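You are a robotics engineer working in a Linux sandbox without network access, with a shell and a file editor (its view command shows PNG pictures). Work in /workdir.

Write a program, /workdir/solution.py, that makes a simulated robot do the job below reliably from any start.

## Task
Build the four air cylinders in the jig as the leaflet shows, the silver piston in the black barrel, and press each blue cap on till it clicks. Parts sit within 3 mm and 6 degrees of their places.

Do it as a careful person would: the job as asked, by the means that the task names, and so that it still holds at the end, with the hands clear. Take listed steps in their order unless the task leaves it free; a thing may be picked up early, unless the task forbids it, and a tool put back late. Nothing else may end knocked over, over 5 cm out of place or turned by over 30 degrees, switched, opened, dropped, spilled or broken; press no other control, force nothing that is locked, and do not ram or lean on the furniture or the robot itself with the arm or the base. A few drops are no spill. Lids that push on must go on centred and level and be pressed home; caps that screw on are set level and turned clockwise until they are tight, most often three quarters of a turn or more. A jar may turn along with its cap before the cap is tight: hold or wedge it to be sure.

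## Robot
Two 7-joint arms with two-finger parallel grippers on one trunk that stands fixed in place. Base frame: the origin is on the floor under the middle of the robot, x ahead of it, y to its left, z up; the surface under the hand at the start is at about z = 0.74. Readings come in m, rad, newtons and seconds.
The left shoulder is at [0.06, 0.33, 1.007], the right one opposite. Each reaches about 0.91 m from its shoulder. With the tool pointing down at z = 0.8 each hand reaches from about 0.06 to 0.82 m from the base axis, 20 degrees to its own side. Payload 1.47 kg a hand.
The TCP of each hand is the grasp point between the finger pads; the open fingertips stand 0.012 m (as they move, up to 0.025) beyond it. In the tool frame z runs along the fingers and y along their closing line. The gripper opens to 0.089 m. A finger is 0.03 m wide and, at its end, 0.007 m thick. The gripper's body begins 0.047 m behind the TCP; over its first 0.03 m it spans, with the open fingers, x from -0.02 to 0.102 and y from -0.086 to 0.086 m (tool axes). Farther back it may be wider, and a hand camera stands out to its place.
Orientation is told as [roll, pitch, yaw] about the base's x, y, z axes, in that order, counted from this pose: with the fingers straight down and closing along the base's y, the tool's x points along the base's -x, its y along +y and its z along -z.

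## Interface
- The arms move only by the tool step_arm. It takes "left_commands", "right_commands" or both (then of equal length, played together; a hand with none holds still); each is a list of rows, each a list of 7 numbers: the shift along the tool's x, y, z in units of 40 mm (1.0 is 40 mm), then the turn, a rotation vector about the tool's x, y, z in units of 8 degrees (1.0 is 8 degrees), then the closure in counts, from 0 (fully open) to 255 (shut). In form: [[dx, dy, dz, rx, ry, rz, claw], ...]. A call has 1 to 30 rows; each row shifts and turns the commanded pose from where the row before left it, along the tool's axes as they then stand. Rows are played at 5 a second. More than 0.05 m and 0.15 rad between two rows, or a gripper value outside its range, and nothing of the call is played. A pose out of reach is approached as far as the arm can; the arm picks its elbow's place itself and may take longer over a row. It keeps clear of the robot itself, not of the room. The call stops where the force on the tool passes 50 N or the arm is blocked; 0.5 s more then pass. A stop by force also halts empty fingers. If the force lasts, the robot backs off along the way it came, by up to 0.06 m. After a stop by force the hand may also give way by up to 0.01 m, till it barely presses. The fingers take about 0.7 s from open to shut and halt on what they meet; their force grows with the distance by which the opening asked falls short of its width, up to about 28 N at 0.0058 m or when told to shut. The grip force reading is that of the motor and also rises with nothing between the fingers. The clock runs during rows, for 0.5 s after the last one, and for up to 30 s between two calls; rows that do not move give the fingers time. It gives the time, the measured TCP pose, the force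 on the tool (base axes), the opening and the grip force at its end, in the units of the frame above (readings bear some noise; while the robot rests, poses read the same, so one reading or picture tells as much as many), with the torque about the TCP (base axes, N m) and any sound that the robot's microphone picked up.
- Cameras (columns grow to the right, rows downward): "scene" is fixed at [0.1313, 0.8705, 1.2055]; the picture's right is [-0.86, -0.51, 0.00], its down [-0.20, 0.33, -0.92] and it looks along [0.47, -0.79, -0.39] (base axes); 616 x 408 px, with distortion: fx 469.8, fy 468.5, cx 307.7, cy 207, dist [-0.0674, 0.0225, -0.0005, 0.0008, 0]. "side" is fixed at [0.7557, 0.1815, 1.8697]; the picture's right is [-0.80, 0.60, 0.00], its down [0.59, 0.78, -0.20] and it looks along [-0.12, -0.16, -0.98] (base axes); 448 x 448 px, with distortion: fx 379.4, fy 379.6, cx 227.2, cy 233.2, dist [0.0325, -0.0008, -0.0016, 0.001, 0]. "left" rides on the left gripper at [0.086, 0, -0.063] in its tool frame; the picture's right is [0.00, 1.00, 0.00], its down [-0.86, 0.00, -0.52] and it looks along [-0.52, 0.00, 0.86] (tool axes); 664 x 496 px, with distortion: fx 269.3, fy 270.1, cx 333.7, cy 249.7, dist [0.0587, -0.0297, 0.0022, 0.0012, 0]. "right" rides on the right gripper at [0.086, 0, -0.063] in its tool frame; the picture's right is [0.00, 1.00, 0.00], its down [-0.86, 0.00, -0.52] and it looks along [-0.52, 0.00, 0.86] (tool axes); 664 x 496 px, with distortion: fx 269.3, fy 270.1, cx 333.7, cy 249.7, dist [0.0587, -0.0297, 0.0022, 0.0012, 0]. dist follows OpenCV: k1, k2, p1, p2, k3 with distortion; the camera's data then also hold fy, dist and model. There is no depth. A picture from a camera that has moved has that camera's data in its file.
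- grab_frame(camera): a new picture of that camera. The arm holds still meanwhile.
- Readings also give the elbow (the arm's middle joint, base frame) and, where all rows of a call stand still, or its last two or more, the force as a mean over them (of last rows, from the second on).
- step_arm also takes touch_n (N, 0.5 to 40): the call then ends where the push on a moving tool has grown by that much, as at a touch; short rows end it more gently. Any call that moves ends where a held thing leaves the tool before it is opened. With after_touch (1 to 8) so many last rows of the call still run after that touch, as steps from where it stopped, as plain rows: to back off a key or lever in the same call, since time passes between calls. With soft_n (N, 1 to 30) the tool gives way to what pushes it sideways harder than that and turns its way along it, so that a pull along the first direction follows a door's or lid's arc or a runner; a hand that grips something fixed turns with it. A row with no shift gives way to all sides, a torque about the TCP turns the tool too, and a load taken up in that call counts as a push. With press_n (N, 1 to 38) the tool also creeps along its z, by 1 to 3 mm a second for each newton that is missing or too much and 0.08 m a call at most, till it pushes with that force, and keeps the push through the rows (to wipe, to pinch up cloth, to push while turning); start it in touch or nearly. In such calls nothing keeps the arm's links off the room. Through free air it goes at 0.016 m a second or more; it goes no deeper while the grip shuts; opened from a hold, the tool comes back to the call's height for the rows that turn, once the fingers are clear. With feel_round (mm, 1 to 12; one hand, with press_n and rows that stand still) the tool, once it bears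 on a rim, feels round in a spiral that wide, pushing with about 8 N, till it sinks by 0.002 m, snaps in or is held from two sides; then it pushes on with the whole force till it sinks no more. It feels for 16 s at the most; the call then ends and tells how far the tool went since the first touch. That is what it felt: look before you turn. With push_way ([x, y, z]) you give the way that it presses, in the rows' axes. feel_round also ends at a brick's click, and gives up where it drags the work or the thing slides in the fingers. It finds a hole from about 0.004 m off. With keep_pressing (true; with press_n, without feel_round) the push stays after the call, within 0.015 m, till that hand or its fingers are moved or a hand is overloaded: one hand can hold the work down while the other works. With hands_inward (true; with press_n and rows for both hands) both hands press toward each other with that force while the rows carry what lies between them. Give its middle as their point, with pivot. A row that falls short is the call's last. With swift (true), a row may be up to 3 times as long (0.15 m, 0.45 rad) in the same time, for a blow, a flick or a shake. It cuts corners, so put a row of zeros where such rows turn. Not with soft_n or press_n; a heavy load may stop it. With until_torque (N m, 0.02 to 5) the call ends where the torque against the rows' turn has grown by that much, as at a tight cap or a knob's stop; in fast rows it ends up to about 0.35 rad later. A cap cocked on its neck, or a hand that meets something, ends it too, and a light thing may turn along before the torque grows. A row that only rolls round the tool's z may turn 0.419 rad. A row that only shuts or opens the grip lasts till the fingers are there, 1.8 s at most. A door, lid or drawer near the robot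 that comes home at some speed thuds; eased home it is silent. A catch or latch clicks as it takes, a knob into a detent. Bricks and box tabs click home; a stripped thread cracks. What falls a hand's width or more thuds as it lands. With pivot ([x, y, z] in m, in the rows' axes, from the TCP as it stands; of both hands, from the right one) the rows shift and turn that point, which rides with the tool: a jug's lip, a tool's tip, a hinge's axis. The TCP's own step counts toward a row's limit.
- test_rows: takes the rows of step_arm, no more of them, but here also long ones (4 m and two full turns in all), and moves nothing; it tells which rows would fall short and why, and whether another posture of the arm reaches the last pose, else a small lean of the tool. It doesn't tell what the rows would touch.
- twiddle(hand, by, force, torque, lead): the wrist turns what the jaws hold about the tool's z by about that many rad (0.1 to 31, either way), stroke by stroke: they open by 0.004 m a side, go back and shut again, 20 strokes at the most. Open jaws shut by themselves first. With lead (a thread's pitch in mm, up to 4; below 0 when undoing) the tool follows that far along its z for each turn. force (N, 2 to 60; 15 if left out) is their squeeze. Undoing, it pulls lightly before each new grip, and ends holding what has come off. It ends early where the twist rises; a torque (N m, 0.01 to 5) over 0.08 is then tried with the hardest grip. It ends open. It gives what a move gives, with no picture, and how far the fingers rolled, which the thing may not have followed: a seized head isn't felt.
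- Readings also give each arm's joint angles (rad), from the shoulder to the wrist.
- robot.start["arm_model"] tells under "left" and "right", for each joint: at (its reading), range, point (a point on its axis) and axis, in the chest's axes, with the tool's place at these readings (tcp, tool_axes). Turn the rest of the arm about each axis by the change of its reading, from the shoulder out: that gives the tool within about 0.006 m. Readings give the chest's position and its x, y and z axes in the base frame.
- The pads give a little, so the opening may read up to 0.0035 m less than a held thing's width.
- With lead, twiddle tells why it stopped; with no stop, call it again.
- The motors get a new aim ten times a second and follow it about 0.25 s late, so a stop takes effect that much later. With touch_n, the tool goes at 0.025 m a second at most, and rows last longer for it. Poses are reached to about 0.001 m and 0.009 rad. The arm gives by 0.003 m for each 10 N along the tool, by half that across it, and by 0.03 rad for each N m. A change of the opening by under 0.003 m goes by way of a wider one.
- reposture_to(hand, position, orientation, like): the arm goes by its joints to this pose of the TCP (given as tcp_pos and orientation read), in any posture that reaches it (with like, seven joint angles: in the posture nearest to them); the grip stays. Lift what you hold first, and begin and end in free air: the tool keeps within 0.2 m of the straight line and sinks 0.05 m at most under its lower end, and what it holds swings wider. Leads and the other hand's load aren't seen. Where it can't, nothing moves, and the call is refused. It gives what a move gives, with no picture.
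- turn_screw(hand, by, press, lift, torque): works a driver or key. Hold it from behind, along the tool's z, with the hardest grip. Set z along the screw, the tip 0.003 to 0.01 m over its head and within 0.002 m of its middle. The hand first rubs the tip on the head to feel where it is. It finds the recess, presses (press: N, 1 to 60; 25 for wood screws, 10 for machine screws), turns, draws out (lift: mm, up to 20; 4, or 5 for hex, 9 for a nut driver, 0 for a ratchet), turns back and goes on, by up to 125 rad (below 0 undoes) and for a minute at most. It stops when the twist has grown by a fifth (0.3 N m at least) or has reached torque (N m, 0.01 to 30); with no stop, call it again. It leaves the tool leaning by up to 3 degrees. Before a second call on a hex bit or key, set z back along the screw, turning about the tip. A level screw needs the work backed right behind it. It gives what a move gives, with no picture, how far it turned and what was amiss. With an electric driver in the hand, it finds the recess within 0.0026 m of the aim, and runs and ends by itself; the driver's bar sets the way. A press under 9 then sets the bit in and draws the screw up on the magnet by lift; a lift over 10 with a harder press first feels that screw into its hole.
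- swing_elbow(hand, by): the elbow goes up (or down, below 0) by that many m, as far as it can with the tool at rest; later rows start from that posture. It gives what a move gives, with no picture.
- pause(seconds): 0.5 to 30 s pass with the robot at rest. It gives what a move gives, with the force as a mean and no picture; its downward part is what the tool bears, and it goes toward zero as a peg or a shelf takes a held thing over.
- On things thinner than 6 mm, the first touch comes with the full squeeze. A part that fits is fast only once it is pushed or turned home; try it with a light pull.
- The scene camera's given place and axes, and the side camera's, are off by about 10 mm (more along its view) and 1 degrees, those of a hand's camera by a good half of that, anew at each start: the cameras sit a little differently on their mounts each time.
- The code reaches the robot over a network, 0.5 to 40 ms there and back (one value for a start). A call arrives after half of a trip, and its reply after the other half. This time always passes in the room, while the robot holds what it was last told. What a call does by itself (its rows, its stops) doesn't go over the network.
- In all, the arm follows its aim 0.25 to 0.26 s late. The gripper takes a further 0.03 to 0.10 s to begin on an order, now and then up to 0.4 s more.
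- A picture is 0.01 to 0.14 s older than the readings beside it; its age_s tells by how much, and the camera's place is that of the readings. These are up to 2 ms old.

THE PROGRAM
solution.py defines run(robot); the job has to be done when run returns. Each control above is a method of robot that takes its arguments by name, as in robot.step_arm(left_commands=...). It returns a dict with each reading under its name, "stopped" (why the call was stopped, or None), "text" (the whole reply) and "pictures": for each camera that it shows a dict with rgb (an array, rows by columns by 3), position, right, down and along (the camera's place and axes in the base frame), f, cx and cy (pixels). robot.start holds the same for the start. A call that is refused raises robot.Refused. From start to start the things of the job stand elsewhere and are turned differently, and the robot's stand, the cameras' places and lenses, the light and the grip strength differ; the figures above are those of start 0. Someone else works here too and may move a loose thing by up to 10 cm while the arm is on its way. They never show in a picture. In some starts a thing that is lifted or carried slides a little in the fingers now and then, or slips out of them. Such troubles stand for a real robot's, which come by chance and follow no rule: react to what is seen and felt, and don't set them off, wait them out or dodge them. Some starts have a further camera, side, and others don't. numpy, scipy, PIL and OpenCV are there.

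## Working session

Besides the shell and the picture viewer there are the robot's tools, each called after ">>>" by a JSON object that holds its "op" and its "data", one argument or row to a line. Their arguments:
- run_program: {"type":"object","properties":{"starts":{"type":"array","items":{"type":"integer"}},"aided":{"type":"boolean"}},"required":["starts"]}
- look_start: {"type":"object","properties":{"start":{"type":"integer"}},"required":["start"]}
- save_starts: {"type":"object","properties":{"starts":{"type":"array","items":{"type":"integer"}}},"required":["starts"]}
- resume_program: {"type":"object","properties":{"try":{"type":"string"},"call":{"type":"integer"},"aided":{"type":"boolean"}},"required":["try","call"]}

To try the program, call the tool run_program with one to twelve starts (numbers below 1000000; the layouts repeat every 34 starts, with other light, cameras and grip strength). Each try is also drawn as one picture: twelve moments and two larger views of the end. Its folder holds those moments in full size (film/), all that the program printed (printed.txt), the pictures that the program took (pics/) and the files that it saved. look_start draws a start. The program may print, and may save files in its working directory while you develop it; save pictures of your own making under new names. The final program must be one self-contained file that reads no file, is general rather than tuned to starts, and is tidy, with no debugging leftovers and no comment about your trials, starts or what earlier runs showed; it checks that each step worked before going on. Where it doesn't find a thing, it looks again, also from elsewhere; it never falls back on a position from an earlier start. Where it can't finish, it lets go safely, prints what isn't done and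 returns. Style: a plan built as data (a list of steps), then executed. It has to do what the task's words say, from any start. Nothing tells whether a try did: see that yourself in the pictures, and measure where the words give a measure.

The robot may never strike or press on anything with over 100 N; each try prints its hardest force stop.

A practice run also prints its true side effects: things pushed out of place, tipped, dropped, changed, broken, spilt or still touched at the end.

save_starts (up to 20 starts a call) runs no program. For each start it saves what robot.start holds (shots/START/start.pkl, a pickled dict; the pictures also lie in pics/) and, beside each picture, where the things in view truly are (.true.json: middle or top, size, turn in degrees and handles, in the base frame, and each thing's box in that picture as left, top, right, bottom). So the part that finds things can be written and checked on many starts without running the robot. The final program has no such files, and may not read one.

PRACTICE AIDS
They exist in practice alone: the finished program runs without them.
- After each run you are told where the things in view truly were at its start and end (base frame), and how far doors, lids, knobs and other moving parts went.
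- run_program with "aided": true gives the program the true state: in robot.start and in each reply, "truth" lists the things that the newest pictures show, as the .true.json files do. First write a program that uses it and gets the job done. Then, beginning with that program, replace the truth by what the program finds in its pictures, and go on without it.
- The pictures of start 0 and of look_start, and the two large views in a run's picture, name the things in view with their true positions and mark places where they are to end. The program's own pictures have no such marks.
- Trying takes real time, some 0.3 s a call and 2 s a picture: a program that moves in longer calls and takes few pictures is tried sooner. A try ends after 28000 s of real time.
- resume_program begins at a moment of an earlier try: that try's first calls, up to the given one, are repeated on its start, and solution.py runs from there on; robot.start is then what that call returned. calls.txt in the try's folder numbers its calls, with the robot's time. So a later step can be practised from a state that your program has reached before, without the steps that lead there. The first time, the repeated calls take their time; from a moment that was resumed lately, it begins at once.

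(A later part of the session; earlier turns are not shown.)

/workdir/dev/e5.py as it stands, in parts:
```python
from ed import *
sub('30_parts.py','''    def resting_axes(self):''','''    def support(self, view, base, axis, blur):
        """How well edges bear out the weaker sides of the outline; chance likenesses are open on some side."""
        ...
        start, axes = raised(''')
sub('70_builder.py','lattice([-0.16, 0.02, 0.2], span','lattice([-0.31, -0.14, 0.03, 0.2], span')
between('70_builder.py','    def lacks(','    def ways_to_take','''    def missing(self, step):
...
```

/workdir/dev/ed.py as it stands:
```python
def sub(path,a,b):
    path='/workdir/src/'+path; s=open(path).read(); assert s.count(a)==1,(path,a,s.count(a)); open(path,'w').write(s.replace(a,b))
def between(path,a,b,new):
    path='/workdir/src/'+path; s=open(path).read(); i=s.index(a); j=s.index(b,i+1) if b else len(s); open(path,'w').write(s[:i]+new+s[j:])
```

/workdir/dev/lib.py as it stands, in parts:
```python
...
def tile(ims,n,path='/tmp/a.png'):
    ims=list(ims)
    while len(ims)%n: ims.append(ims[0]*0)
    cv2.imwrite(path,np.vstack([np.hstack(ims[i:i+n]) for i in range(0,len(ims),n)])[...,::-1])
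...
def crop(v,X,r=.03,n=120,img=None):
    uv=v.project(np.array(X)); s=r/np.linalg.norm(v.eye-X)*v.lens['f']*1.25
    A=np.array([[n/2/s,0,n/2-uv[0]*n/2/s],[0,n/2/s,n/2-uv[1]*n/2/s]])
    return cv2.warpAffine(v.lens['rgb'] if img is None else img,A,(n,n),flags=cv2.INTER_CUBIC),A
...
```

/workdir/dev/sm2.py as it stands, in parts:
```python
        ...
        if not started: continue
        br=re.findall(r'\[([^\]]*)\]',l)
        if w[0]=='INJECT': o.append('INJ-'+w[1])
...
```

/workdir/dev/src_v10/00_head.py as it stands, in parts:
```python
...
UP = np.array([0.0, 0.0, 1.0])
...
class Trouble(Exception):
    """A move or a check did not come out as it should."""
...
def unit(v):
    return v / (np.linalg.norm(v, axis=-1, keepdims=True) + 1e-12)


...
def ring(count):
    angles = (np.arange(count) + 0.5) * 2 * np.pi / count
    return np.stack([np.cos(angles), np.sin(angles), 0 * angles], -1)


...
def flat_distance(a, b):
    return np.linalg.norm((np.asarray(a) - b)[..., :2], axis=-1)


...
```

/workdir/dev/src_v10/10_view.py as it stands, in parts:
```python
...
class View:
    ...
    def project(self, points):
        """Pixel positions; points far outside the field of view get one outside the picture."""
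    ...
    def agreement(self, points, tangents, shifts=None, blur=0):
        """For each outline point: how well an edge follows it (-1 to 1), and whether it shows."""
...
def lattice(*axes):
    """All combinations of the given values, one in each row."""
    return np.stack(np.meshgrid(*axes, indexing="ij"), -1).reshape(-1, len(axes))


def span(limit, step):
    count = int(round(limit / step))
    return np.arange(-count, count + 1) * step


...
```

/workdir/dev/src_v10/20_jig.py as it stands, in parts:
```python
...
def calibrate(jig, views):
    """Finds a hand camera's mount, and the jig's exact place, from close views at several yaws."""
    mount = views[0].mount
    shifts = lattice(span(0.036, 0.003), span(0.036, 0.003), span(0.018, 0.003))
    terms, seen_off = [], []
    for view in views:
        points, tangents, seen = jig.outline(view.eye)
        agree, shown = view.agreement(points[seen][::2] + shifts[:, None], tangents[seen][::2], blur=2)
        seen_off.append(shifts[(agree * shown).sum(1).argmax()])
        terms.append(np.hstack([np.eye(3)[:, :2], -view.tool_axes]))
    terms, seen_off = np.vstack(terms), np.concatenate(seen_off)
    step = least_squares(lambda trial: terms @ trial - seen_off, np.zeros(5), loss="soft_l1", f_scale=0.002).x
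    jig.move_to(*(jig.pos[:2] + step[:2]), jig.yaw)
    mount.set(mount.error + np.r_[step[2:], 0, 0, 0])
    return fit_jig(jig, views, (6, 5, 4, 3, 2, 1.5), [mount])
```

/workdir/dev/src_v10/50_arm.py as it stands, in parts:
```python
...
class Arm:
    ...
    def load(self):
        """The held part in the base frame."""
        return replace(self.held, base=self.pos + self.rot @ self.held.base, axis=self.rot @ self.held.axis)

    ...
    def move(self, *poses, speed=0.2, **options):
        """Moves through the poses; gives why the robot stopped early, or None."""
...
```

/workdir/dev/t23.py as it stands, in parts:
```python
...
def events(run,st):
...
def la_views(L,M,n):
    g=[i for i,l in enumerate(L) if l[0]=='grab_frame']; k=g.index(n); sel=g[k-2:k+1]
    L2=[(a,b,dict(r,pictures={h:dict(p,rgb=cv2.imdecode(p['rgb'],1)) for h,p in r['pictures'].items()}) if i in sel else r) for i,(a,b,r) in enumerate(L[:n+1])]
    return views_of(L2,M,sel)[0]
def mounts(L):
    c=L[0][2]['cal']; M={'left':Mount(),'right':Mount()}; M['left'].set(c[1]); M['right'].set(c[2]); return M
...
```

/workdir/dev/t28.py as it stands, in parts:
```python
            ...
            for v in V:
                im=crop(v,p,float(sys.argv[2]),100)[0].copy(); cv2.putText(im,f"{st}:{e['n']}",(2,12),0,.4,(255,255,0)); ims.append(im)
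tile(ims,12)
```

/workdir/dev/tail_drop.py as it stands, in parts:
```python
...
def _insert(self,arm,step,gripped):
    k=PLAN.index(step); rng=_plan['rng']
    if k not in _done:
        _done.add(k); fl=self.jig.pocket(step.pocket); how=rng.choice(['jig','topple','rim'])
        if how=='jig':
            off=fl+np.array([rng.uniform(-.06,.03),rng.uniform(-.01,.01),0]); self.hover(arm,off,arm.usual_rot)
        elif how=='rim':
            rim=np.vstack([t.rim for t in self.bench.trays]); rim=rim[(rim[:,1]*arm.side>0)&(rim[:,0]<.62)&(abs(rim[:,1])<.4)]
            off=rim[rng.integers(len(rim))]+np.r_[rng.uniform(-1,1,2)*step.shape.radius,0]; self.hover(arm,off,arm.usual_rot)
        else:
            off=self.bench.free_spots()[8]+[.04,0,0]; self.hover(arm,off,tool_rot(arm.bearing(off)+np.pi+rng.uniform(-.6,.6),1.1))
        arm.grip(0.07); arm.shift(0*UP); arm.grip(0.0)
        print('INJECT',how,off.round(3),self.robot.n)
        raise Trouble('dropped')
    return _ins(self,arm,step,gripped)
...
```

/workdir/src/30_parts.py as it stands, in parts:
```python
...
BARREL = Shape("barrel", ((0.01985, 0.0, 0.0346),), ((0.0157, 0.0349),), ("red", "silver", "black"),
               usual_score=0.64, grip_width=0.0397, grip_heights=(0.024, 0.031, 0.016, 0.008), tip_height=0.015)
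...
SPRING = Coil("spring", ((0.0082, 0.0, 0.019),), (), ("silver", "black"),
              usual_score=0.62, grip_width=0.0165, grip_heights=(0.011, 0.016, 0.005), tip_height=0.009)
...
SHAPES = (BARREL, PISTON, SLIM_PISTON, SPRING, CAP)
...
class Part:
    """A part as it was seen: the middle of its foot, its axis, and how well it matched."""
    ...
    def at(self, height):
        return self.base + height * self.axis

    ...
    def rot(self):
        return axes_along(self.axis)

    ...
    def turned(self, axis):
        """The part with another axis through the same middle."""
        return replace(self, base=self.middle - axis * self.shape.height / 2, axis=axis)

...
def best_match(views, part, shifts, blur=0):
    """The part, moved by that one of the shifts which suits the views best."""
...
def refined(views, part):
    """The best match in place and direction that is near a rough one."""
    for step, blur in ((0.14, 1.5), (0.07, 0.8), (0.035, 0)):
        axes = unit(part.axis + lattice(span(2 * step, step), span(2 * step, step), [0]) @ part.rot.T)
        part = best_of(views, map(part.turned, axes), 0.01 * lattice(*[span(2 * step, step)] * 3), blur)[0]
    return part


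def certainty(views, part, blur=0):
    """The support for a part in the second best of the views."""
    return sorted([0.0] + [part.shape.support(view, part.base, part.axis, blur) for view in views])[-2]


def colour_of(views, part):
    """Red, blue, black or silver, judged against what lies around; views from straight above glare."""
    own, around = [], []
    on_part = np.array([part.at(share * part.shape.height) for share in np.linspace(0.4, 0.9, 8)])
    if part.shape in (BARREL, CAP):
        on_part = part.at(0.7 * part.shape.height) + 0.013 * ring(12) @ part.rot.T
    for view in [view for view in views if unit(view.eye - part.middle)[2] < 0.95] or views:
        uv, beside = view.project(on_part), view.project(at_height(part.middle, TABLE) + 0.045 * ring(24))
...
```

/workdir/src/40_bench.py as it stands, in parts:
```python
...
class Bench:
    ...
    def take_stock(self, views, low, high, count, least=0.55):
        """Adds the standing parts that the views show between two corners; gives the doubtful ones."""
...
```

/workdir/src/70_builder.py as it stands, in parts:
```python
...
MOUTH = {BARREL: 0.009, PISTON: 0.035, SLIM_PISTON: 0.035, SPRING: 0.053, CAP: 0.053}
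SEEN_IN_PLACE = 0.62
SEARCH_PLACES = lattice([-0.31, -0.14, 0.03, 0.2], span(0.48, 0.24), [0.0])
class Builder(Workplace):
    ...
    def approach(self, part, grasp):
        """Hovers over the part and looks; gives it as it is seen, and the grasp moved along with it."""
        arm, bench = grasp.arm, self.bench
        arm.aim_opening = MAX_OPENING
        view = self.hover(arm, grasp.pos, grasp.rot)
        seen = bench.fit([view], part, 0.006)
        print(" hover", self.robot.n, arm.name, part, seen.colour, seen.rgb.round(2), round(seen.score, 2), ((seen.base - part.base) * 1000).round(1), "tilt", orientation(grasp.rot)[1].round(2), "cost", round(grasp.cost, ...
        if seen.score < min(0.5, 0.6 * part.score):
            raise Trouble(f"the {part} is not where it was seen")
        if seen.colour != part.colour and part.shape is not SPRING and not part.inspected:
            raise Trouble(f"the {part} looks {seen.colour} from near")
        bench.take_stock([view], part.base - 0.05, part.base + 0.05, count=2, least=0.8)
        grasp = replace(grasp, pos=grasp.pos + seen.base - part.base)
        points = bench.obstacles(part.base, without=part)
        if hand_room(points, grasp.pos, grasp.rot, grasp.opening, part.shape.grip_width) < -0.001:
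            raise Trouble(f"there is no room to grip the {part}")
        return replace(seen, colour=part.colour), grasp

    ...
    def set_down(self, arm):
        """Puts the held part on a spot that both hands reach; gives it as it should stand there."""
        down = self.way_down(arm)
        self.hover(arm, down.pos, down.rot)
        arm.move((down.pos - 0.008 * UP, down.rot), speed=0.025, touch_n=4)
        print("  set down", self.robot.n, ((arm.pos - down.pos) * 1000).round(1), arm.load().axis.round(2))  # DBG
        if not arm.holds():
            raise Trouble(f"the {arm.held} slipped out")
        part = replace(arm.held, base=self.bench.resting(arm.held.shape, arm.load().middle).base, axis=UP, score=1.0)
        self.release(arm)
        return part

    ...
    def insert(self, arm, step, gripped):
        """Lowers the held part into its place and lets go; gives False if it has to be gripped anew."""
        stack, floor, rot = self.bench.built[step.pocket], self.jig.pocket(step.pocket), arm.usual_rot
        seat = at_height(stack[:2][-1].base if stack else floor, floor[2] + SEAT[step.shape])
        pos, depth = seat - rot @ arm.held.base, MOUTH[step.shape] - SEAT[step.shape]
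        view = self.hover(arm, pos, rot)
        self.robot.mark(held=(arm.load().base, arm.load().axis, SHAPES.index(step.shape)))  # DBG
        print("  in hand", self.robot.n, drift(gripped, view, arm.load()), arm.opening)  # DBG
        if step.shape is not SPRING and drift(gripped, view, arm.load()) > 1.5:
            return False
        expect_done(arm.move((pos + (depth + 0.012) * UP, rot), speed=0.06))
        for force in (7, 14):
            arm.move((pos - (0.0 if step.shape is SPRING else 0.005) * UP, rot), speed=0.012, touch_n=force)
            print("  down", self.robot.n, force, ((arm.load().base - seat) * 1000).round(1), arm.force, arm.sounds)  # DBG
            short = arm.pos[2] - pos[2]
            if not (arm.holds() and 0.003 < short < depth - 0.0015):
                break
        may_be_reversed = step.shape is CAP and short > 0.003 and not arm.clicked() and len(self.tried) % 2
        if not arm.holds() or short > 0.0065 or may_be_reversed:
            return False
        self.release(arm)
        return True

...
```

View /tmp/a.png

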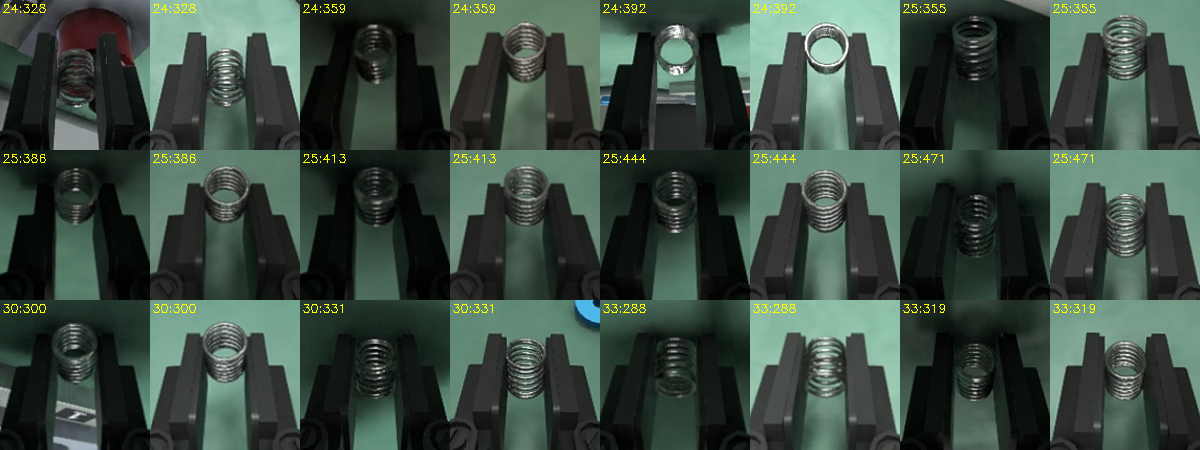

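```bash
cd /workdir/dev; python3 - <<'E'
from ed import *
sub('30_parts.py','''[span(2 * step, step)] * 3), blur)[0]
    return part
''','''[span(2 * step, step)] * 3), blur)[0]
    if part.shape is BARREL:
        return max((part, part.turned(-part.axis)), key=lambda barrel: bore_seen(views, barrel))
    return part


def bore_seen(views, barrel):
    """Above zero where the views show the bore at the barrel's top, below where they show a shut end."""
    (radius, height), total = BARREL.circles[0], 0.0
    top, circle = barrel.at(height), ring(32) @ barrel.rot.T
    for view in views:
        agree, shown = view.agreement(top + radius * circle, np.cross(barrel.axis, circle), blur=0.8)
        total += max(unit(view.eye - top) @ barrel.axis, 0) ** 2 * ((agree - 0.15) * shown).mean()
        print("    bore", round(unit(view.eye - top) @ barrel.axis, 2), (agree * shown).mean().round(2)) if getattr(view, "dbg", 0) else 0  # DBG
    return total
''')
sub('70_builder.py','arm.move((down.pos - 0.008 * UP, down.rot)','arm.move((down.pos - OVERTRAVEL[arm.held.shape] * UP, down.rot)')
sub('70_builder.py','(0.0 if step.shape is SPRING else 0.005) * UP','OVERTRAVEL[step.shape] * UP')
sub('70_builder.py','SEEN_IN_PLACE = ','''# A stiff part is lowered until it is felt to rest; a spring would be squeezed and jump away.
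OVERTRAVEL = {shape: 0.0 if shape is SPRING else 0.006 for shape in SHAPES}
SEEN_IN_PLACE = ''')
sub('20_jig.py','''        agree, shown = view.agreement(points[seen][::2] + shifts[:, None], tangents[seen][::2], blur=2)
        seen_off.append(shifts[(agree * shown).sum(1).argmax()])
''','''        matches = (view.agreement(points[seen][::2] + some[:, None], tangents[seen][::2], blur=2)
                   for some in np.array_split(shifts, 25))
        seen_off.append(shifts[np.concatenate([(agree * shown).sum(1) for agree, shown in matches]).argmax()])
''')
E
cat > t30.py <<'E'
from t23 import *
ims=[]
for run,st in [(11,28),(11,32),(11,24),(11,25),(11,33),(11,20),(11,30),(10,6)]:
    L=load(run,st,[]); M=mounts(L)
    for e in events(run,st):
        if e['shape'] is not BARREL or (run==10 and e['n']>120): continue
        c=[(f[-3],f[-2],f[-1]) for f in e['fallen']][:1]
        for l in e['insp']:
            if 'barrel' in l: b=re.findall(r'\[([^\]]*)\]',l); c.append((float(l.split()[4]),[float(x) for x in b[0].split()],[float(x) for x in b[1].split()]))
        if not c: continue
        s,mid,ax=max(c); V=la_views(L,M,e['n']); ax=unit(np.array(ax)); p=Part(BARREL,np.array(mid)-ax*.0173,ax)
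        a,b=bore_seen(V,p),bore_seen(V,p.turned(-ax))
        v=V[int(np.argmax([abs(unit(v.eye-p.middle)@ax) for v in V]))]
        im,A=crop(v,p.middle,.028,100); im=im.copy(); cv2.putText(im,f"{st}:{e['n']}",(2,12),0,.4,(255,255,0)); cv2.putText(im,f"{a-b:.2f}",(2,96),0,.4,(255,255,0))
        q=p if a>b else p.turned(-ax); u=A@np.r_[v.project(q.at(.0346)),1]; cv2.circle(im,(int(u[0]),int(u[1])),2,(0,255,0) if (v.eye-q.middle)@q.axis>0 else (255,0,255),-1); ims.append(im)
tile(ims,12)
E
python3 t30.py
```

```text
(no output)
```

View /tmp/a.png

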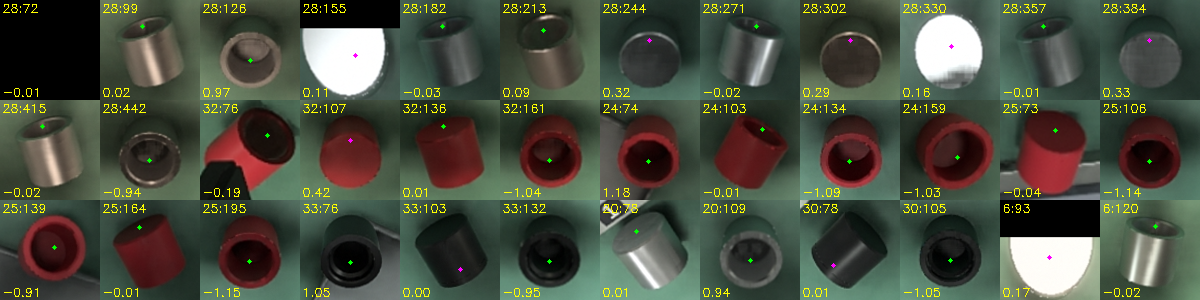

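```bash
cd /workdir/dev; cat > t31.py <<'E'
from t23 import *
for run,st,pairs in [(11,28,[(72,77,'open'),(99,104,'open'),(155,160,'shut'),(213,222,'shut'),(244,249,'shut'),(271,280,'shut'),(357,362,'?'),(415,420,'open')]),(11,32,[(76,83,'shut'),(107,112,'shut'),(136,139,'open')]),(11,24,[(74,79,'?'),(103,110,'open')]),(11,25,[(73,82,'open'),(139,142,'shut'),(164,173,'open')]),(11,33,[(76,81,'shut'),(103,110,'open'),(132,141,'open')]),(11,20,[(78,83,'open')]),(11,30,[(78,83,'open')])]:
    L=load(run,st,[]); M=mounts(L); E={e['n']:e for e in events(run,st)}; g=[i for i,l in enumerate(L) if l[0]=='grab_frame']
    for n,h,lab in pairs:
        e=E[n]; v=la_views(L,M,g[g.index(n)+1])[-1]
        c=[(f[-3],f[-2],f[-1]) for f in e['fallen']]
        for l in e['insp']:
            if 'barrel' in l: b=re.findall(r'\[([^\]]*)\]',l); c.append((float(l.split()[4]),[float(x) for x in b[0].split()],[float(x) for x in b[1].split()]))
        s,mid,ax=max(x for x in c if flat_distance(x[1],v.tool_pos)<.035); ax=unit(np.array(ax)); ax*=np.sign((v.eye-mid)@ax); p=Part(BARREL,np.array(mid)-ax*.0173,ax)
        p=best_match([v],p,lattice(span(.0015,.0003),span(.0015,.0003),[0])); top=p.at(.0349); circ=ring(32)@p.rot.T
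        print(st,n,lab,'facing %.2f'%(unit(v.eye-top)@ax),[round(float(np.mean(np.multiply(*v.agreement(top+.0157*circ,np.cross(ax,circ),blur=b)))),2) for b in (0,.8)])
E
python3 t31.py
```

```text
28 72 open facing 1.00 [0.8, 0.72]
28 99 open facing 0.72 [0.56, 0.48]
28 155 shut facing 0.53 [0.01, 0.01]
28 213 shut facing 0.73 [0.11, 0.11]
28 244 shut facing 0.54 [0.02, 0.04]
28 271 shut facing 0.73 [0.08, 0.09]
28 357 ? facing 0.07 [0.5, 0.48]Traceback (most recent call last):
  File "/workdir/dev/t31.py", line 9, in <module>
    s,mid,ax=max(x for x in c if flat_distance(x[1],v.tool_pos)<.035); ax=unit(np.array(ax)); ax*=np.sign((v.eye-mid)@ax); p=Part(BARREL,np.array(mid)-ax*.0173,ax)
             ~~~^^^^^^^^^^^^^^^^^^^^^^^^^^^^^^^^^^^^^^^^^^^^^^^^^^^^^
ValueError: max() iterable argument is empty
```

```bash
cd /workdir/dev; sed -i 's/<.035); ax/<.3); ax/; s/(11,28,\[.*(415,420,.open.)\]),//' t31.py; python3 t31.py
```

```text
32 76 shut facing 0.71 [0.06, 0.07]
32 107 shut facing 0.55 [0.0, 0.02]
32 136 open facing 0.64 [0.6, 0.53]
24 74 ? facing 0.45 [0.44, 0.44]
24 103 open facing 0.74 [0.6, 0.56]
25 73 open facing 0.67 [0.36, 0.34]
25 139 shut facing 0.31 [0.6, 0.54]
25 164 open facing 0.73 [0.54, 0.5]
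33 76 shut facing 0.51 [0.62, 0.56]
33 103 open facing 0.72 [0.54, 0.48]
33 132 open facing 0.83 [0.6, 0.57]
20 78 open facing 0.64 [0.55, 0.51]
30 78 open facing 0.64 [0.42, 0.39]
```

```bash
cd /workdir/dev; python3 - <<'E'
from ed import *
between('30_parts.py','def bore_seen(','def certainty','''def bore_seen(views, barrel):
    """Above zero where the views show the bore at the barrel's top, below where they show a shut end."""
    (radius, height), total = BARREL.circles[0], 0.0
    top, circle = barrel.at(height), ring(32) @ barrel.rot.T
    for view in views:
        agree, shown = view.agreement(top + radius * circle, np.cross(barrel.axis, circle))
        total += max(unit(view.eye - top) @ barrel.axis - 0.2, 0) ** 2 * ((agree - 0.23) * shown).mean()
    return total


''')
sub('70_builder.py','''        bench.take_stock([view], part.base''','''        if part.shape is BARREL and part.inspected and len(self.tried) < 12:
            other_way = seen.turned(-seen.axis)
            if bore_seen([view], other_way) > bore_seen([view], seen) + 0.015:
                bench.loose.append(replace(other_way, colour=part.colour))
                raise Trouble(f"the {part} lies the other way round")
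        bench.take_stock([view], part.base''')
sub('70_builder.py',' and part.inspected and len(self.tried) < 12:',' and abs(part.axis[2]) < 0.7:')
E
sed -i "s/how=rng.choice(\['jig','topple','rim'\])/how=rng.choice(['jig','topple','rim'])/" tail_drop.py; ./build.sh tail_drop.py
```

```text
1637 solution.py
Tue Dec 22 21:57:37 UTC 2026
```

>>> {"op": "run_program", "data": {
  "starts": [23,29,3,26,4,12,16,27]
}}

```text
start 23: the program ran to its end; ended at 860 s after 423 calls; force stops 0; side effects: none; picture: runs/012_start23/film.png
truly, at the start (base frame, m): cylinder barrel middle [0.733, -0.172, 0.757], turned 71.0 degrees; piston rod middle [0.861, -0.417, 0.764], turned -43.0 degrees; return spring middle [0.742, -0.094, 0.75], turned 180.0 degrees; cylinder barrel middle [0.415, -0.366, 0.757], turned 150.0 degrees; piston rod middle [0.634, 0.25, 0.768], turned -171.0 degrees; return spring middle [0.669, -0.109, 0.75], turned -126.0 degrees; cylinder barrel middle [0.623, 0.131, 0.757], turned -114.0 degrees; piston rod middle [0.622, -0.373, 0.768], turned 126.0 degrees; return spring middle [0.786, 0.21, 0.75], turned 150.0 degrees; cylinder barrel middle [0.381, -0.467, 0.757], turned 48.0 degrees; piston rod middle [0.736, 0.395, 0.764], turned 173.0 degrees; return spring middle [0.696, 0.033, 0.75], turned 4.0 degrees; end cap middle [0.591, 0.303, 0.75], turned 148.0 degrees; end cap middle [0.585, -0.534, 0.746], turned 160.0 degrees; end cap middle [0.723, 0.09, 0.746], turned -176.0 degrees; end cap middle [0.792, -0.336, 0.746], turned -76.0 degrees
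truly, at the end (base frame, m): cylinder barrel middle [0.568, -0.15, 0.769], turned 55.0 degrees; piston rod middle [0.861, -0.417, 0.764], turned -43.0 degrees; return spring middle [0.741, -0.095, 0.75], turned -179.0 degrees; cylinder barrel middle [0.415, -0.366, 0.757], turned 150.0 degrees; piston rod middle [0.569, -0.15, 0.781], turned -170.0 degrees; cylinder barrel middle [0.623, 0.131, 0.757], turned -114.0 degrees; piston rod middle [0.622, -0.373, 0.768], turned 126.0 degrees; return spring middle [0.786, 0.21, 0.75], turned 150.0 degrees; cylinder barrel middle [0.381, -0.467, 0.757], turned 48.0 degrees; piston rod middle [0.736, 0.395, 0.764], turned 173.0 degrees; return spring middle [0.696, 0.033, 0.75], turned 4.0 degrees; end cap middle [0.591, 0.303, 0.75], turned 148.0 degrees; end cap middle [0.568, -0.15, 0.79], turned 36.0 degrees; end cap middle [0.723, 0.09, 0.746], turned -176.0 degrees; end cap middle [0.792, -0.336, 0.746], turned -76.0 degrees; kitting tray middle [0.569, 0.304, 0.746], turned -84.0 degrees
All four cylinders are built.

start 29: the program ran to its end; ended at 882 s after 457 calls; force stops 0; side effects: none; picture: runs/012_start29/film.png
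truly, at the start (base frame, m): cylinder barrel middle [0.455, 0.243, 0.757], turned 34.0 degrees; piston rod middle [0.778, -0.178, 0.764], turned 104.0 degrees; return spring middle [0.734, -0.053, 0.75], turned 159.0 degrees; cylinder barrel middle [0.415, -0.52, 0.757], turned -147.0 degrees; piston rod middle [0.709, 0.004, 0.764], turned -157.0 degrees; return spring middle [0.739, -0.587, 0.75], turned -65.0 degrees; cylinder barrel middle [0.504, 0.151, 0.757], turned 55.0 degrees; piston rod middle [0.5, -0.327, 0.764], turned -51.0 degrees; return spring middle [0.677, 0.111, 0.754], turned -163.0 degrees; cylinder barrel middle [0.621, -0.589, 0.757], turned -52.0 degrees; piston rod middle [0.646, 0.379, 0.764], turned 30.0 degrees; return spring middle [0.755, -0.224, 0.75], turned 48.0 degrees; end cap middle [0.705, 0.413, 0.746], turned 104.0 degrees; end cap middle [0.457, -0.152, 0.746], turned 89.0 degrees; end cap middle [0.562, 0.074, 0.746], turned 101.0 degrees; end cap middle [0.704, -0.179, 0.746], turned -84.0 degrees
truly, at the end (base frame, m): cylinder barrel middle [0.455, 0.243, 0.757], turned 34.0 degrees; piston rod middle [0.774, -0.118, 0.764], turned 104.0 degrees; return spring middle [0.734, -0.053, 0.75], turned 159.0 degrees; cylinder barrel middle [0.619, -0.067, 0.769], turned 82.0 degrees; piston rod middle [0.709, 0.004, 0.764], turned -157.0 degrees; return spring middle [0.739, -0.587, 0.75], turned -65.0 degrees; cylinder barrel middle [0.504, 0.151, 0.757], turned 55.0 degrees; piston rod middle [0.5, -0.327, 0.764], turned -51.0 degrees; return spring middle [0.677, 0.111, 0.754], turned -163.0 degrees; cylinder barrel middle [0.621, -0.589, 0.757], turned -52.0 degrees; piston rod middle [0.619, -0.067, 0.781],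 turned 26.0 degrees; end cap middle [0.705, 0.413, 0.746], turned 104.0 degrees; end cap middle [0.619, -0.067, 0.79], turned -46.0 degrees; end cap middle [0.562, 0.074, 0.746], turned 101.0 degrees; end cap middle [0.704, -0.179, 0.746], turned -84.0 degrees; kitting tray middle [0.668, -0.41, 0.746], turned -90.0 degrees
All four cylinders are built.

start 3: the program ran to its end; ended at 724 s after 374 calls; force stops 0; side effects: none; picture: runs/012_start3/film.png
truly, at the start (base frame, m): cylinder barrel middle [0.715, 0.144, 0.757], turned -7.0 degrees; piston rod middle [0.771, -0.131, 0.764], turned 168.0 degrees; return spring middle [0.706, 0.049, 0.75], turned -176.0 degrees; cylinder barrel middle [0.498, -0.078, 0.757], turned 175.0 degrees; piston rod middle [0.451, 0.051, 0.764], turned 59.0 degrees; return spring middle [0.741, 0.004, 0.75], turned -10.0 degrees; cylinder barrel middle [0.609, 0.494, 0.757], turned -134.0 degrees; piston rod middle [0.717, -0.352, 0.768], turned -144.0 degrees; return spring middle [0.541, 0.136, 0.75], turned 164.0 degrees; cylinder barrel middle [0.606, -0.352, 0.761], turned -91.0 degrees; piston rod middle [0.483, 0.291, 0.764], turned -64.0 degrees; return spring middle [0.693, -0.018, 0.75], turned -49.0 degrees; end cap middle [0.891, 0.252, 0.746], turned -171.0 degrees; end cap middle [0.525, 0.064, 0.746], turned 174.0 degrees; end cap middle [0.86, 0.322, 0.746], turned 80.0 degrees; end cap middle [0.546, -0.239, 0.75], turned -107.0 degrees
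truly, at the end (base frame, m): cylinder barrel middle [0.715, 0.144, 0.757], turned -7.0 degrees; piston rod middle [0.771, -0.131, 0.764], turned 168.0 degrees; return spring middle [0.706, 0.049, 0.75], turned -176.0 degrees; cylinder barrel middle [0.618, 0.032, 0.769], turned -129.0 degrees; piston rod middle [0.619, 0.032, 0.781], turned 98.0 degrees; return spring middle [0.741, 0.004, 0.75], turned -10.0 degrees; cylinder barrel middle [0.609, 0.494, 0.757], turned -134.0 degrees; piston rod middle [0.717, -0.352, 0.768], turned -144.0 degrees; return spring middle [0.619, 0.03, 0.773], turned 54.0 degrees; cylinder barrel middle [0.606, -0.352, 0.761], turned -91.0 degrees; piston rod middle [0.483, 0.291, 0.764], turned -64.0 degrees; return spring middle [0.693, -0.018, 0.75], turned -49.0 degrees; end cap middle [0.891, 0.252, 0.746], turned -171.0 degrees; end cap middle [0.618, 0.032, 0.79], turned 66.0 degrees; end cap middle [0.86, 0.322, 0.746], turned 80.0 degrees; end cap middle [0.546, -0.239, 0.75], turned -107.0 degrees
All four cylinders are built.

start 26: the program ran to its end; ended at 1373 s after 614 calls; force stops 0; side effects: none; picture: runs/012_start26/film.png
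truly, at the start (base frame, m): cylinder barrel middle [0.568, 0.199, 0.761], turned 163.0 degrees; piston rod middle [0.74, -0.471, 0.768], turned 178.0 degrees; return spring middle [0.687, 0.055, 0.75], turned -54.0 degrees; cylinder barrel middle [0.736, -0.086, 0.757], turned 167.0 degrees; piston rod middle [0.43, 0.076, 0.764], turned 160.0 degrees; return spring middle [0.739, -0.32, 0.754], turned -91.0 degrees; cylinder barrel middle [0.733, -0.01, 0.757], turned -24.0 degrees; piston rod middle [0.391, -0.36, 0.764], turned 67.0 degrees; return spring middle [0.624, 0.317, 0.754], turned 140.0 degrees; cylinder barrel middle [0.426, -0.13, 0.757], turned 51.0 degrees; piston rod middle [0.642, 0.255, 0.768], turned 59.0 degrees; return spring middle [0.693, -0.475, 0.754], turned 44.0 degrees; end cap middle [0.636, 0.095, 0.746], turned -84.0 degrees; end cap middle [0.546, -0.219, 0.749], turned -67.0 degrees; end cap middle [0.561, 0.282, 0.75], turned -28.0 degrees; end cap middle [0.639, -0.386, 0.75], turned 67.0 degrees
truly, at the end (base frame, m): cylinder barrel middle [0.569, 0.049, 0.769], turned 160.0 degrees; piston rod middle [0.74, -0.471, 0.768], turned 178.0 degrees; return spring middle [0.569, 0.048, 0.773], turned -155.0 degrees; cylinder barrel middle [0.736, -0.086, 0.757], turned 167.0 degrees; piston rod middle [0.569, 0.048, 0.781], turned 147.0 degrees; return spring middle [0.739, -0.32, 0.754], turned -91.0 degrees; cylinder barrel middle [0.733, -0.01, 0.757], turned -24.0 degrees; piston rod middle [0.391, -0.36, 0.764], turned 67.0 degrees; return spring middle [0.624, 0.317, 0.754], turned 140.0 degrees; cylinder barrel middle [0.426, -0.13, 0.757], turned 51.0 degrees; piston rod middle [0.643, 0.255, 0.768], turned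 59.0 degrees; return spring middle [0.693, -0.475, 0.754], turned 44.0 degrees; end cap middle [0.637, 0.095, 0.746], turned -83.0 degrees; end cap middle [0.546, -0.219, 0.749], turned -67.0 degrees; end cap middle [0.569, 0.049, 0.79], turned -26.0 degrees; end cap middle [0.639, -0.386, 0.75], turned 67.0 degrees
All four cylinders are built.

start 4: the program ran to its end; ended at 645 s after 340 calls; force stops 0; side effects: none; picture: runs/012_start4/film.png
truly, at the start (base frame, m): cylinder barrel middle [0.588, 0.379, 0.757], turned -36.0 degrees; piston rod middle [0.4, -0.171, 0.764], turned -91.0 degrees; return spring middle [0.731, -0.048, 0.75], turned 34.0 degrees; cylinder barrel middle [0.552, -0.454, 0.761], turned 64.0 degrees; piston rod middle [0.801, 0.215, 0.764], turned 132.0 degrees; return spring middle [0.79, -0.362, 0.75], turned -54.0 degrees; cylinder barrel middle [0.686, 0.044, 0.757], turned 120.0 degrees; piston rod middle [0.865, -0.505, 0.764], turned 40.0 degrees; return spring middle [0.445, 0.084, 0.75], turned 76.0 degrees; cylinder barrel middle [0.505, -0.595, 0.757], turned 130.0 degrees; piston rod middle [0.544, 0.079, 0.764], turned -51.0 degrees; return spring middle [0.634, -0.107, 0.75], turned -99.0 degrees; end cap middle [0.61, 0.156, 0.75], turned -9.0 degrees; end cap middle [0.442, -0.039, 0.746], turned -50.0 degrees; end cap middle [0.66, -0.05, 0.746], turned 136.0 degrees; end cap middle [0.323, -0.414, 0.746], turned -159.0 degrees
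truly, at the end (base frame, m): cylinder barrel middle [0.588, 0.379, 0.757], turned -36.0 degrees; piston rod middle [0.569, -0.198, 0.781], turned -86.0 degrees; return spring middle [0.731, -0.048, 0.75], turned 34.0 degrees; cylinder barrel middle [0.552, -0.454, 0.761], turned 64.0 degrees; piston rod middle [0.801, 0.215, 0.764], turned 132.0 degrees; return spring middle [0.79, -0.362, 0.75], turned -54.0 degrees; cylinder barrel middle [0.686, 0.044, 0.757], turned 120.0 degrees; piston rod middle [0.865, -0.505, 0.764], turned 40.0 degrees; return spring middle [0.445, 0.084, 0.75], turned 76.0 degrees; cylinder barrel middle [0.568, -0.198, 0.769], turned 160.0 degrees; piston rod middle [0.544, 0.079, 0.764], turned -51.0 degrees; return spring middle [0.568, -0.197, 0.773], turned 43.0 degrees; end cap middle [0.61, 0.156, 0.75], turned -9.0 degrees; end cap middle [0.442, -0.039, 0.746], turned -50.0 degrees; end cap middle [0.568, -0.198, 0.79], turned -157.0 degrees; end cap middle [0.323, -0.414, 0.746], turned -159.0 degrees
All four cylinders are built.

start 12: the program ran to its end; ended at 512 s after 292 calls; force stops 0; side effects: none; picture: runs/012_start12/film.png
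truly, at the start (base frame, m): cylinder barrel middle [0.874, 0.297, 0.757], turned 29.0 degrees; piston rod middle [0.685, -0.493, 0.764], turned -124.0 degrees; return spring middle [0.621, 0.2, 0.754], turned 122.0 degrees; cylinder barrel middle [0.584, -0.496, 0.757], turned -79.0 degrees; piston rod middle [0.393, 0.274, 0.764], turned -20.0 degrees; return spring middle [0.4, -0.21, 0.75], turned 83.0 degrees; cylinder barrel middle [0.422, 0.001, 0.757], turned 122.0 degrees; piston rod middle [0.689, -0.217, 0.768], turned -127.0 degrees; return spring middle [0.659, 0.053, 0.75], turned -132.0 degrees; cylinder barrel middle [0.422, -0.34, 0.757], turned -47.0 degrees; piston rod middle [0.679, 0.235, 0.768], turned -145.0 degrees; return spring middle [0.735, -0.14, 0.75], turned 29.0 degrees; end cap middle [0.714, 0.102, 0.746], turned -21.0 degrees; end cap middle [0.327, -0.363, 0.746], turned -144.0 degrees; end cap middle [0.661, -0.098, 0.746], turned -143.0 degrees; end cap middle [0.782, -0.452, 0.746], turned -2.0 degrees
truly, at the end (base frame, m): cylinder barrel middle [0.874, 0.297, 0.757], turned 29.0 degrees; piston rod middle [0.685, -0.493, 0.764], turned -124.0 degrees; return spring middle [0.621, 0.2, 0.754], turned 122.0 degrees; cylinder barrel middle [0.569, 0.033, 0.769], turned 25.0 degrees; piston rod middle [0.393, 0.274, 0.764], turned -20.0 degrees; return spring middle [0.4, -0.21, 0.75], turned 83.0 degrees; cylinder barrel middle [0.422, 0.001, 0.757], turned 122.0 degrees; piston rod middle [0.689, -0.217, 0.768], turned -127.0 degrees; return spring middle [0.568, 0.033, 0.773], turned 3.0 degrees; cylinder barrel middle [0.422, -0.34, 0.757], turned -47.0 degrees; piston rod middle [0.569, 0.033, 0.781], turned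 168.0 degrees; return spring middle [0.735, -0.14, 0.75], turned 29.0 degrees; end cap middle [0.714, 0.102, 0.746], turned -21.0 degrees; end cap middle [0.327, -0.363, 0.746], turned -144.0 degrees; end cap middle [0.569, 0.033, 0.79], turned -67.0 degrees; end cap middle [0.782, -0.452, 0.746], turned -2.0 degrees
All four cylinders are built.

start 16: the program ran to its end; ended at 676 s after 354 calls; force stops 0; side effects: none; picture: runs/012_start16/film.png
truly, at the start (base frame, m): cylinder barrel middle [0.577, 0.344, 0.761], turned -175.0 degrees; piston rod middle [0.627, -0.005, 0.764], turned 26.0 degrees; return spring middle [0.716, -0.051, 0.75], turned 74.0 degrees; cylinder barrel middle [0.761, -0.37, 0.757], turned 23.0 degrees; piston rod middle [0.608, 0.242, 0.768], turned 97.0 degrees; return spring middle [0.668, -0.551, 0.75], turned 125.0 degrees; cylinder barrel middle [0.384, 0.198, 0.757], turned -119.0 degrees; piston rod middle [0.692, -0.408, 0.768], turned -102.0 degrees; return spring middle [0.834, 0.265, 0.75], turned -142.0 degrees; cylinder barrel middle [0.401, -0.367, 0.757], turned 81.0 degrees; piston rod middle [0.537, 0.42, 0.764], turned -9.0 degrees; return spring middle [0.656, -0.129, 0.75], turned -154.0 degrees; end cap middle [0.417, 0.001, 0.746], turned 99.0 degrees; end cap middle [0.443, -0.1, 0.746], turned 85.0 degrees; end cap middle [0.694, 0.041, 0.746], turned -61.0 degrees; end cap middle [0.853, -0.359, 0.746], turned 54.0 degrees
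truly, at the end (base frame, m): cylinder barrel middle [0.576, 0.344, 0.761], turned -175.0 degrees; piston rod middle [0.627, -0.005, 0.764], turned 26.0 degrees; return spring middle [0.716, -0.051, 0.75], turned 74.0 degrees; cylinder barrel middle [0.761, -0.37, 0.757], turned 23.0 degrees; piston rod middle [0.608, 0.242, 0.768], turned 97.0 degrees; return spring middle [0.668, -0.551, 0.75], turned 125.0 degrees; cylinder barrel middle [0.567, -0.082, 0.769], turned -103.0 degrees; piston rod middle [0.567, -0.082, 0.781], turned -26.0 degrees; return spring middle [0.834, 0.265, 0.75], turned -142.0 degrees; cylinder barrel middle [0.401, -0.367, 0.757], turned 81.0 degrees; piston rod middle [0.537, 0.42, 0.764], turned -9.0 degrees; return spring middle [0.567, -0.082, 0.773], turned -112.0 degrees; end cap middle [0.417, 0.001, 0.746], turned 99.0 degrees; end cap middle [0.567, -0.082, 0.79], turned -7.0 degrees; end cap middle [0.694, 0.041, 0.746], turned -61.0 degrees; end cap middle [0.853, -0.359, 0.746], turned 54.0 degrees
All four cylinders are built.

start 27: the program ran to its end; ended at 937 s after 475 calls; force stops 0; side effects: none; picture: runs/012_start27/film.png
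truly, at the start (base frame, m): cylinder barrel middle [0.415, 0.316, 0.757], turned 56.0 degrees; piston rod middle [0.689, -0.139, 0.764], turned -8.0 degrees; return spring middle [0.466, 0.137, 0.75], turned 33.0 degrees; cylinder barrel middle [0.63, -0.281, 0.761], turned 142.0 degrees; piston rod middle [0.66, 0.155, 0.764], turned 124.0 degrees; return spring middle [0.481, -0.48, 0.75], turned -129.0 degrees; cylinder barrel middle [0.762, 0.372, 0.757], turned -113.0 degrees; piston rod middle [0.45, -0.072, 0.764], turned -32.0 degrees; return spring middle [0.571, 0.169, 0.752], turned -88.0 degrees; cylinder barrel middle [0.695, -0.039, 0.757], turned -101.0 degrees; piston rod middle [0.455, 0.086, 0.764], turned 60.0 degrees; return spring middle [0.474, -0.26, 0.75], turned -124.0 degrees; end cap middle [0.706, 0.053, 0.746], turned 70.0 degrees; end cap middle [0.383, -0.33, 0.746], turned -61.0 degrees; end cap middle [0.577, 0.242, 0.75], turned -70.0 degrees; end cap middle [0.359, -0.249, 0.746], turned 38.0 degrees
truly, at the end (base frame, m): cylinder barrel middle [0.568, 0.098, 0.769], turned -66.0 degrees; piston rod middle [0.689, -0.139, 0.764], turned -8.0 degrees; return spring middle [0.568, 0.099, 0.773], turned 47.0 degrees; cylinder barrel middle [0.63, -0.281, 0.761], turned 142.0 degrees; piston rod middle [0.568, 0.098, 0.781], turned 119.0 degrees; return spring middle [0.481, -0.48, 0.75], turned -129.0 degrees; cylinder barrel middle [0.762, 0.372, 0.757], turned -113.0 degrees; piston rod middle [0.45, -0.072, 0.764], turned -32.0 degrees; return spring middle [0.571, 0.169, 0.752], turned -88.0 degrees; cylinder barrel middle [0.695, -0.039, 0.757], turned -101.0 degrees; piston rod middle [0.455, 0.086, 0.764], turned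 60.0 degrees; return spring middle [0.474, -0.26, 0.75], turned -124.0 degrees; end cap middle [0.706, 0.053, 0.746], turned 70.0 degrees; end cap middle [0.383, -0.33, 0.746], turned -61.0 degrees; end cap middle [0.568, 0.098, 0.79], turned 157.0 degrees; end cap middle [0.359, -0.249, 0.746], turned 38.0 degrees
All four cylinders are built.
```

```bash
cd /workdir/dev; cp -r ../src src_v12; python3 sm2.py 12
```

```text
== 012_start12 
  bar2: h INJ-rim L78 h dn0.2 s0.81 
  pis2: h INJ-rim L123 h dn0. s1.2 
  spr2: h INJ-jig s0.2 s0.18 L172 h177(t0.07,c3.0) set(az1.,dz-0.7) L199 h dn-0.7 s1.09 
  cap2: h INJ-rim L246 h251(t-0.64,c15.3) set(az0.19,dz36.4) L273 h dn0.! s0.97 
== 012_start16 
  bar3: h INJ-rim L76 h set(az1.,dz0.2) L103 h dn0.2 s0.94 
  pis3: h INJ-rim L148 h dn-0.1 s1.21 
  spr3: h INJ-topple L199 h208(t-0.32,c3.9) set(az0.99,dz0.5) L234 h239(t-0.01,c4.6) set(az0.93,dz0.3) L261 h dn-0.7 s1.0 
  cap3: h INJ-topple L310 h313(t-0.39,c18.1) set(az-0.05,dz-1.4) L335 h dn0.1! s0.97 
== 012_start23 
  bar4: h INJ-jig s0.47 s0.41 L82 h87(t-0.37,c6.5) set(az0.97,dz-1.7) L109 h dn-0.1 s1.01 
  pis4: h INJ-topple L156 h161(t-0.64,c4.2) set(az1.,dz0.8) L185 h dn-0.4 s1.14 
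  spr4: h INJ-jig s0.4 s0.34 L238 h241(t-0.0,c5.6) set(az0.93,dz0.4) L265 h dn-0.7 s1.09 
  cap4: h <the fingers missed the blue cap> L310 h INJ-jig s0.53 s0.49 L343 L355 L367 L379 L391 h394(t0.5,c2.9) set(az1.,dz-0.3) h dn0.2! s0.95
== 012_start26 
  bar1: h INJ-rim L76 h81(t-0.39,c16.2) set(az-0.05,dz-1.7) L105 h112(t-0.57,c2.8) <the red barrel lies the other way round> L122 h131(t-0.2,c4.4) set(az0.97,dz-0.2) L153 h dn0.1 s1.0 
  pis1: h INJ-jig s0.52 s0.16 L208 h dn-0.4 s1.05 
  spr1: h INJ-rim L253 L265 L277 L293 L305 L321 h326(t-0.34,c2.9) set(az1.,dz-0.7) L348 h <the fingers missed the silver spring> L369 h374(t-0.47,c4.3) set(az1.,dz-0.5) L396 h set(az1.,dz-0.6) L423 h428(t0.02,c3.1) set(az1.,dz-0.) L450 h dn-0.8 s1.07 
  cap1: h INJ-jig s0.41 s0.44 L507 L521 L537 h542(t-0.21,c21.0) set(az-0.17,dz-1.3) L564 h573(t-0.64,c17.1) set(az0.2,dz-1.3) L595 h dn0.! s0.96 
== 012_start27 
  bar1: h INJ-rim L76 h set(az1.,dz-1.2) L103 h dn0.2 s1.03 
  pis1: h INJ-topple L150 h153(t-0.24,c6.0) touched 155 [ 0.7 -0.4  5.5] <the hand met something over the black piston> L167 h170(t0.12,c8.7) touched 172 [-0.5  0.1 11.7] <the hand met something over the black piston> L184 h191(t0.49,c9.2) set(az0.92,dz-0.8) L215 h dn-0.3 s1.11 
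  spr1: h INJ-rim L260 h265(t-0.06,c2.6) set(az1.,dz0.3) L287 h296(t-0.38,c2.9) set(az1.,dz0.8) L318 h327(t-0.19,c3.0) set(az1.,dz1.3) L349 h dn-0.4 s1.07 
  cap1: h INJ-topple L400 h409(t-0.04,c3.3) <the fingers missed the blue cap> L423 h432(t-0.64,c18.0) set(az0.2,dz-1.5) L456 h dn0.2! s0.97 
== 012_start29 
  bar2: h INJ-jig s0.13 s0.07 L82 h <stopped in row 7 (right hand): the held thing> s0.37 s0.28 L110 h113(t-0.04,c5.2) set(az0.93,dz0.4) L135 h dn0.2 s0.74 
  pis2: h INJ-topple L184 h189(t-0.04,c15.7) touched 191 [-0.7 -0.2 16.8] <the hand met something over the black piston> L207 h212(t-0.2,c25.3) touched 214 [ 0.2  0.1 21.5] <the hand met something over the black piston> L224 h229(t0.76,c26.6) set(az0.92,dz3.1) L251 h dn-0.3 s1.0 
  spr2: h INJ-topple L306 h309(t-0.38,c3.2) set(az1.,dz0.) L331 h338(t-0.54,c2.6) set(az1.,dz-0.8) L360 h dn-1.5 s1.08 
  cap2: h INJ-jig L407 h416(t-0.64,c17.1) set(az0.2,dz-1.4) L438 h dn-1.! s0.97 
== 012_start3 
  bar2: h INJ-rim L78 h83(t-0.52,c15.7) set(az0.07,dz-1.3) L107 h112(t-0.2,c4.2) set(az0.97,dz-0.4) L134 h dn-0. s0.85 
  pis2: h INJ-topple L187 h dn-0.2 s1.21 
  spr2: h INJ-topple L242 h set(az1.,dz1.3) L269 h278(t-0.47,c4.4) set(az1.,dz-0.5) L300 h dn-0.5 s1.03 
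  cap2: h INJ-topple L351 h dn-0.1! s0.96 
== 012_start4 
  bar4: h INJ-rim L80 h <stopped in row 15 (right hand): the held thin> L104 h dn-0.1 s0.99 
  pis4: h INJ-jig s1.03 
  spr4: h142(t0.06,c7.0) <the fingers missed the silver spring> L156 h INJ-jig s0.18 s0.22 L189 h196(t-0.55,c6.0) set(az1.,dz0.1) L220 h223(t0.03,c4.7) set(az0.93,dz-0.1) L245 h dn-0.7 s1.09 
  cap4: h INJ-jig L294 h297(t-0.02,c2.8) set(az1.,dz-0.7) L321 h dn0.2! s0.93
```

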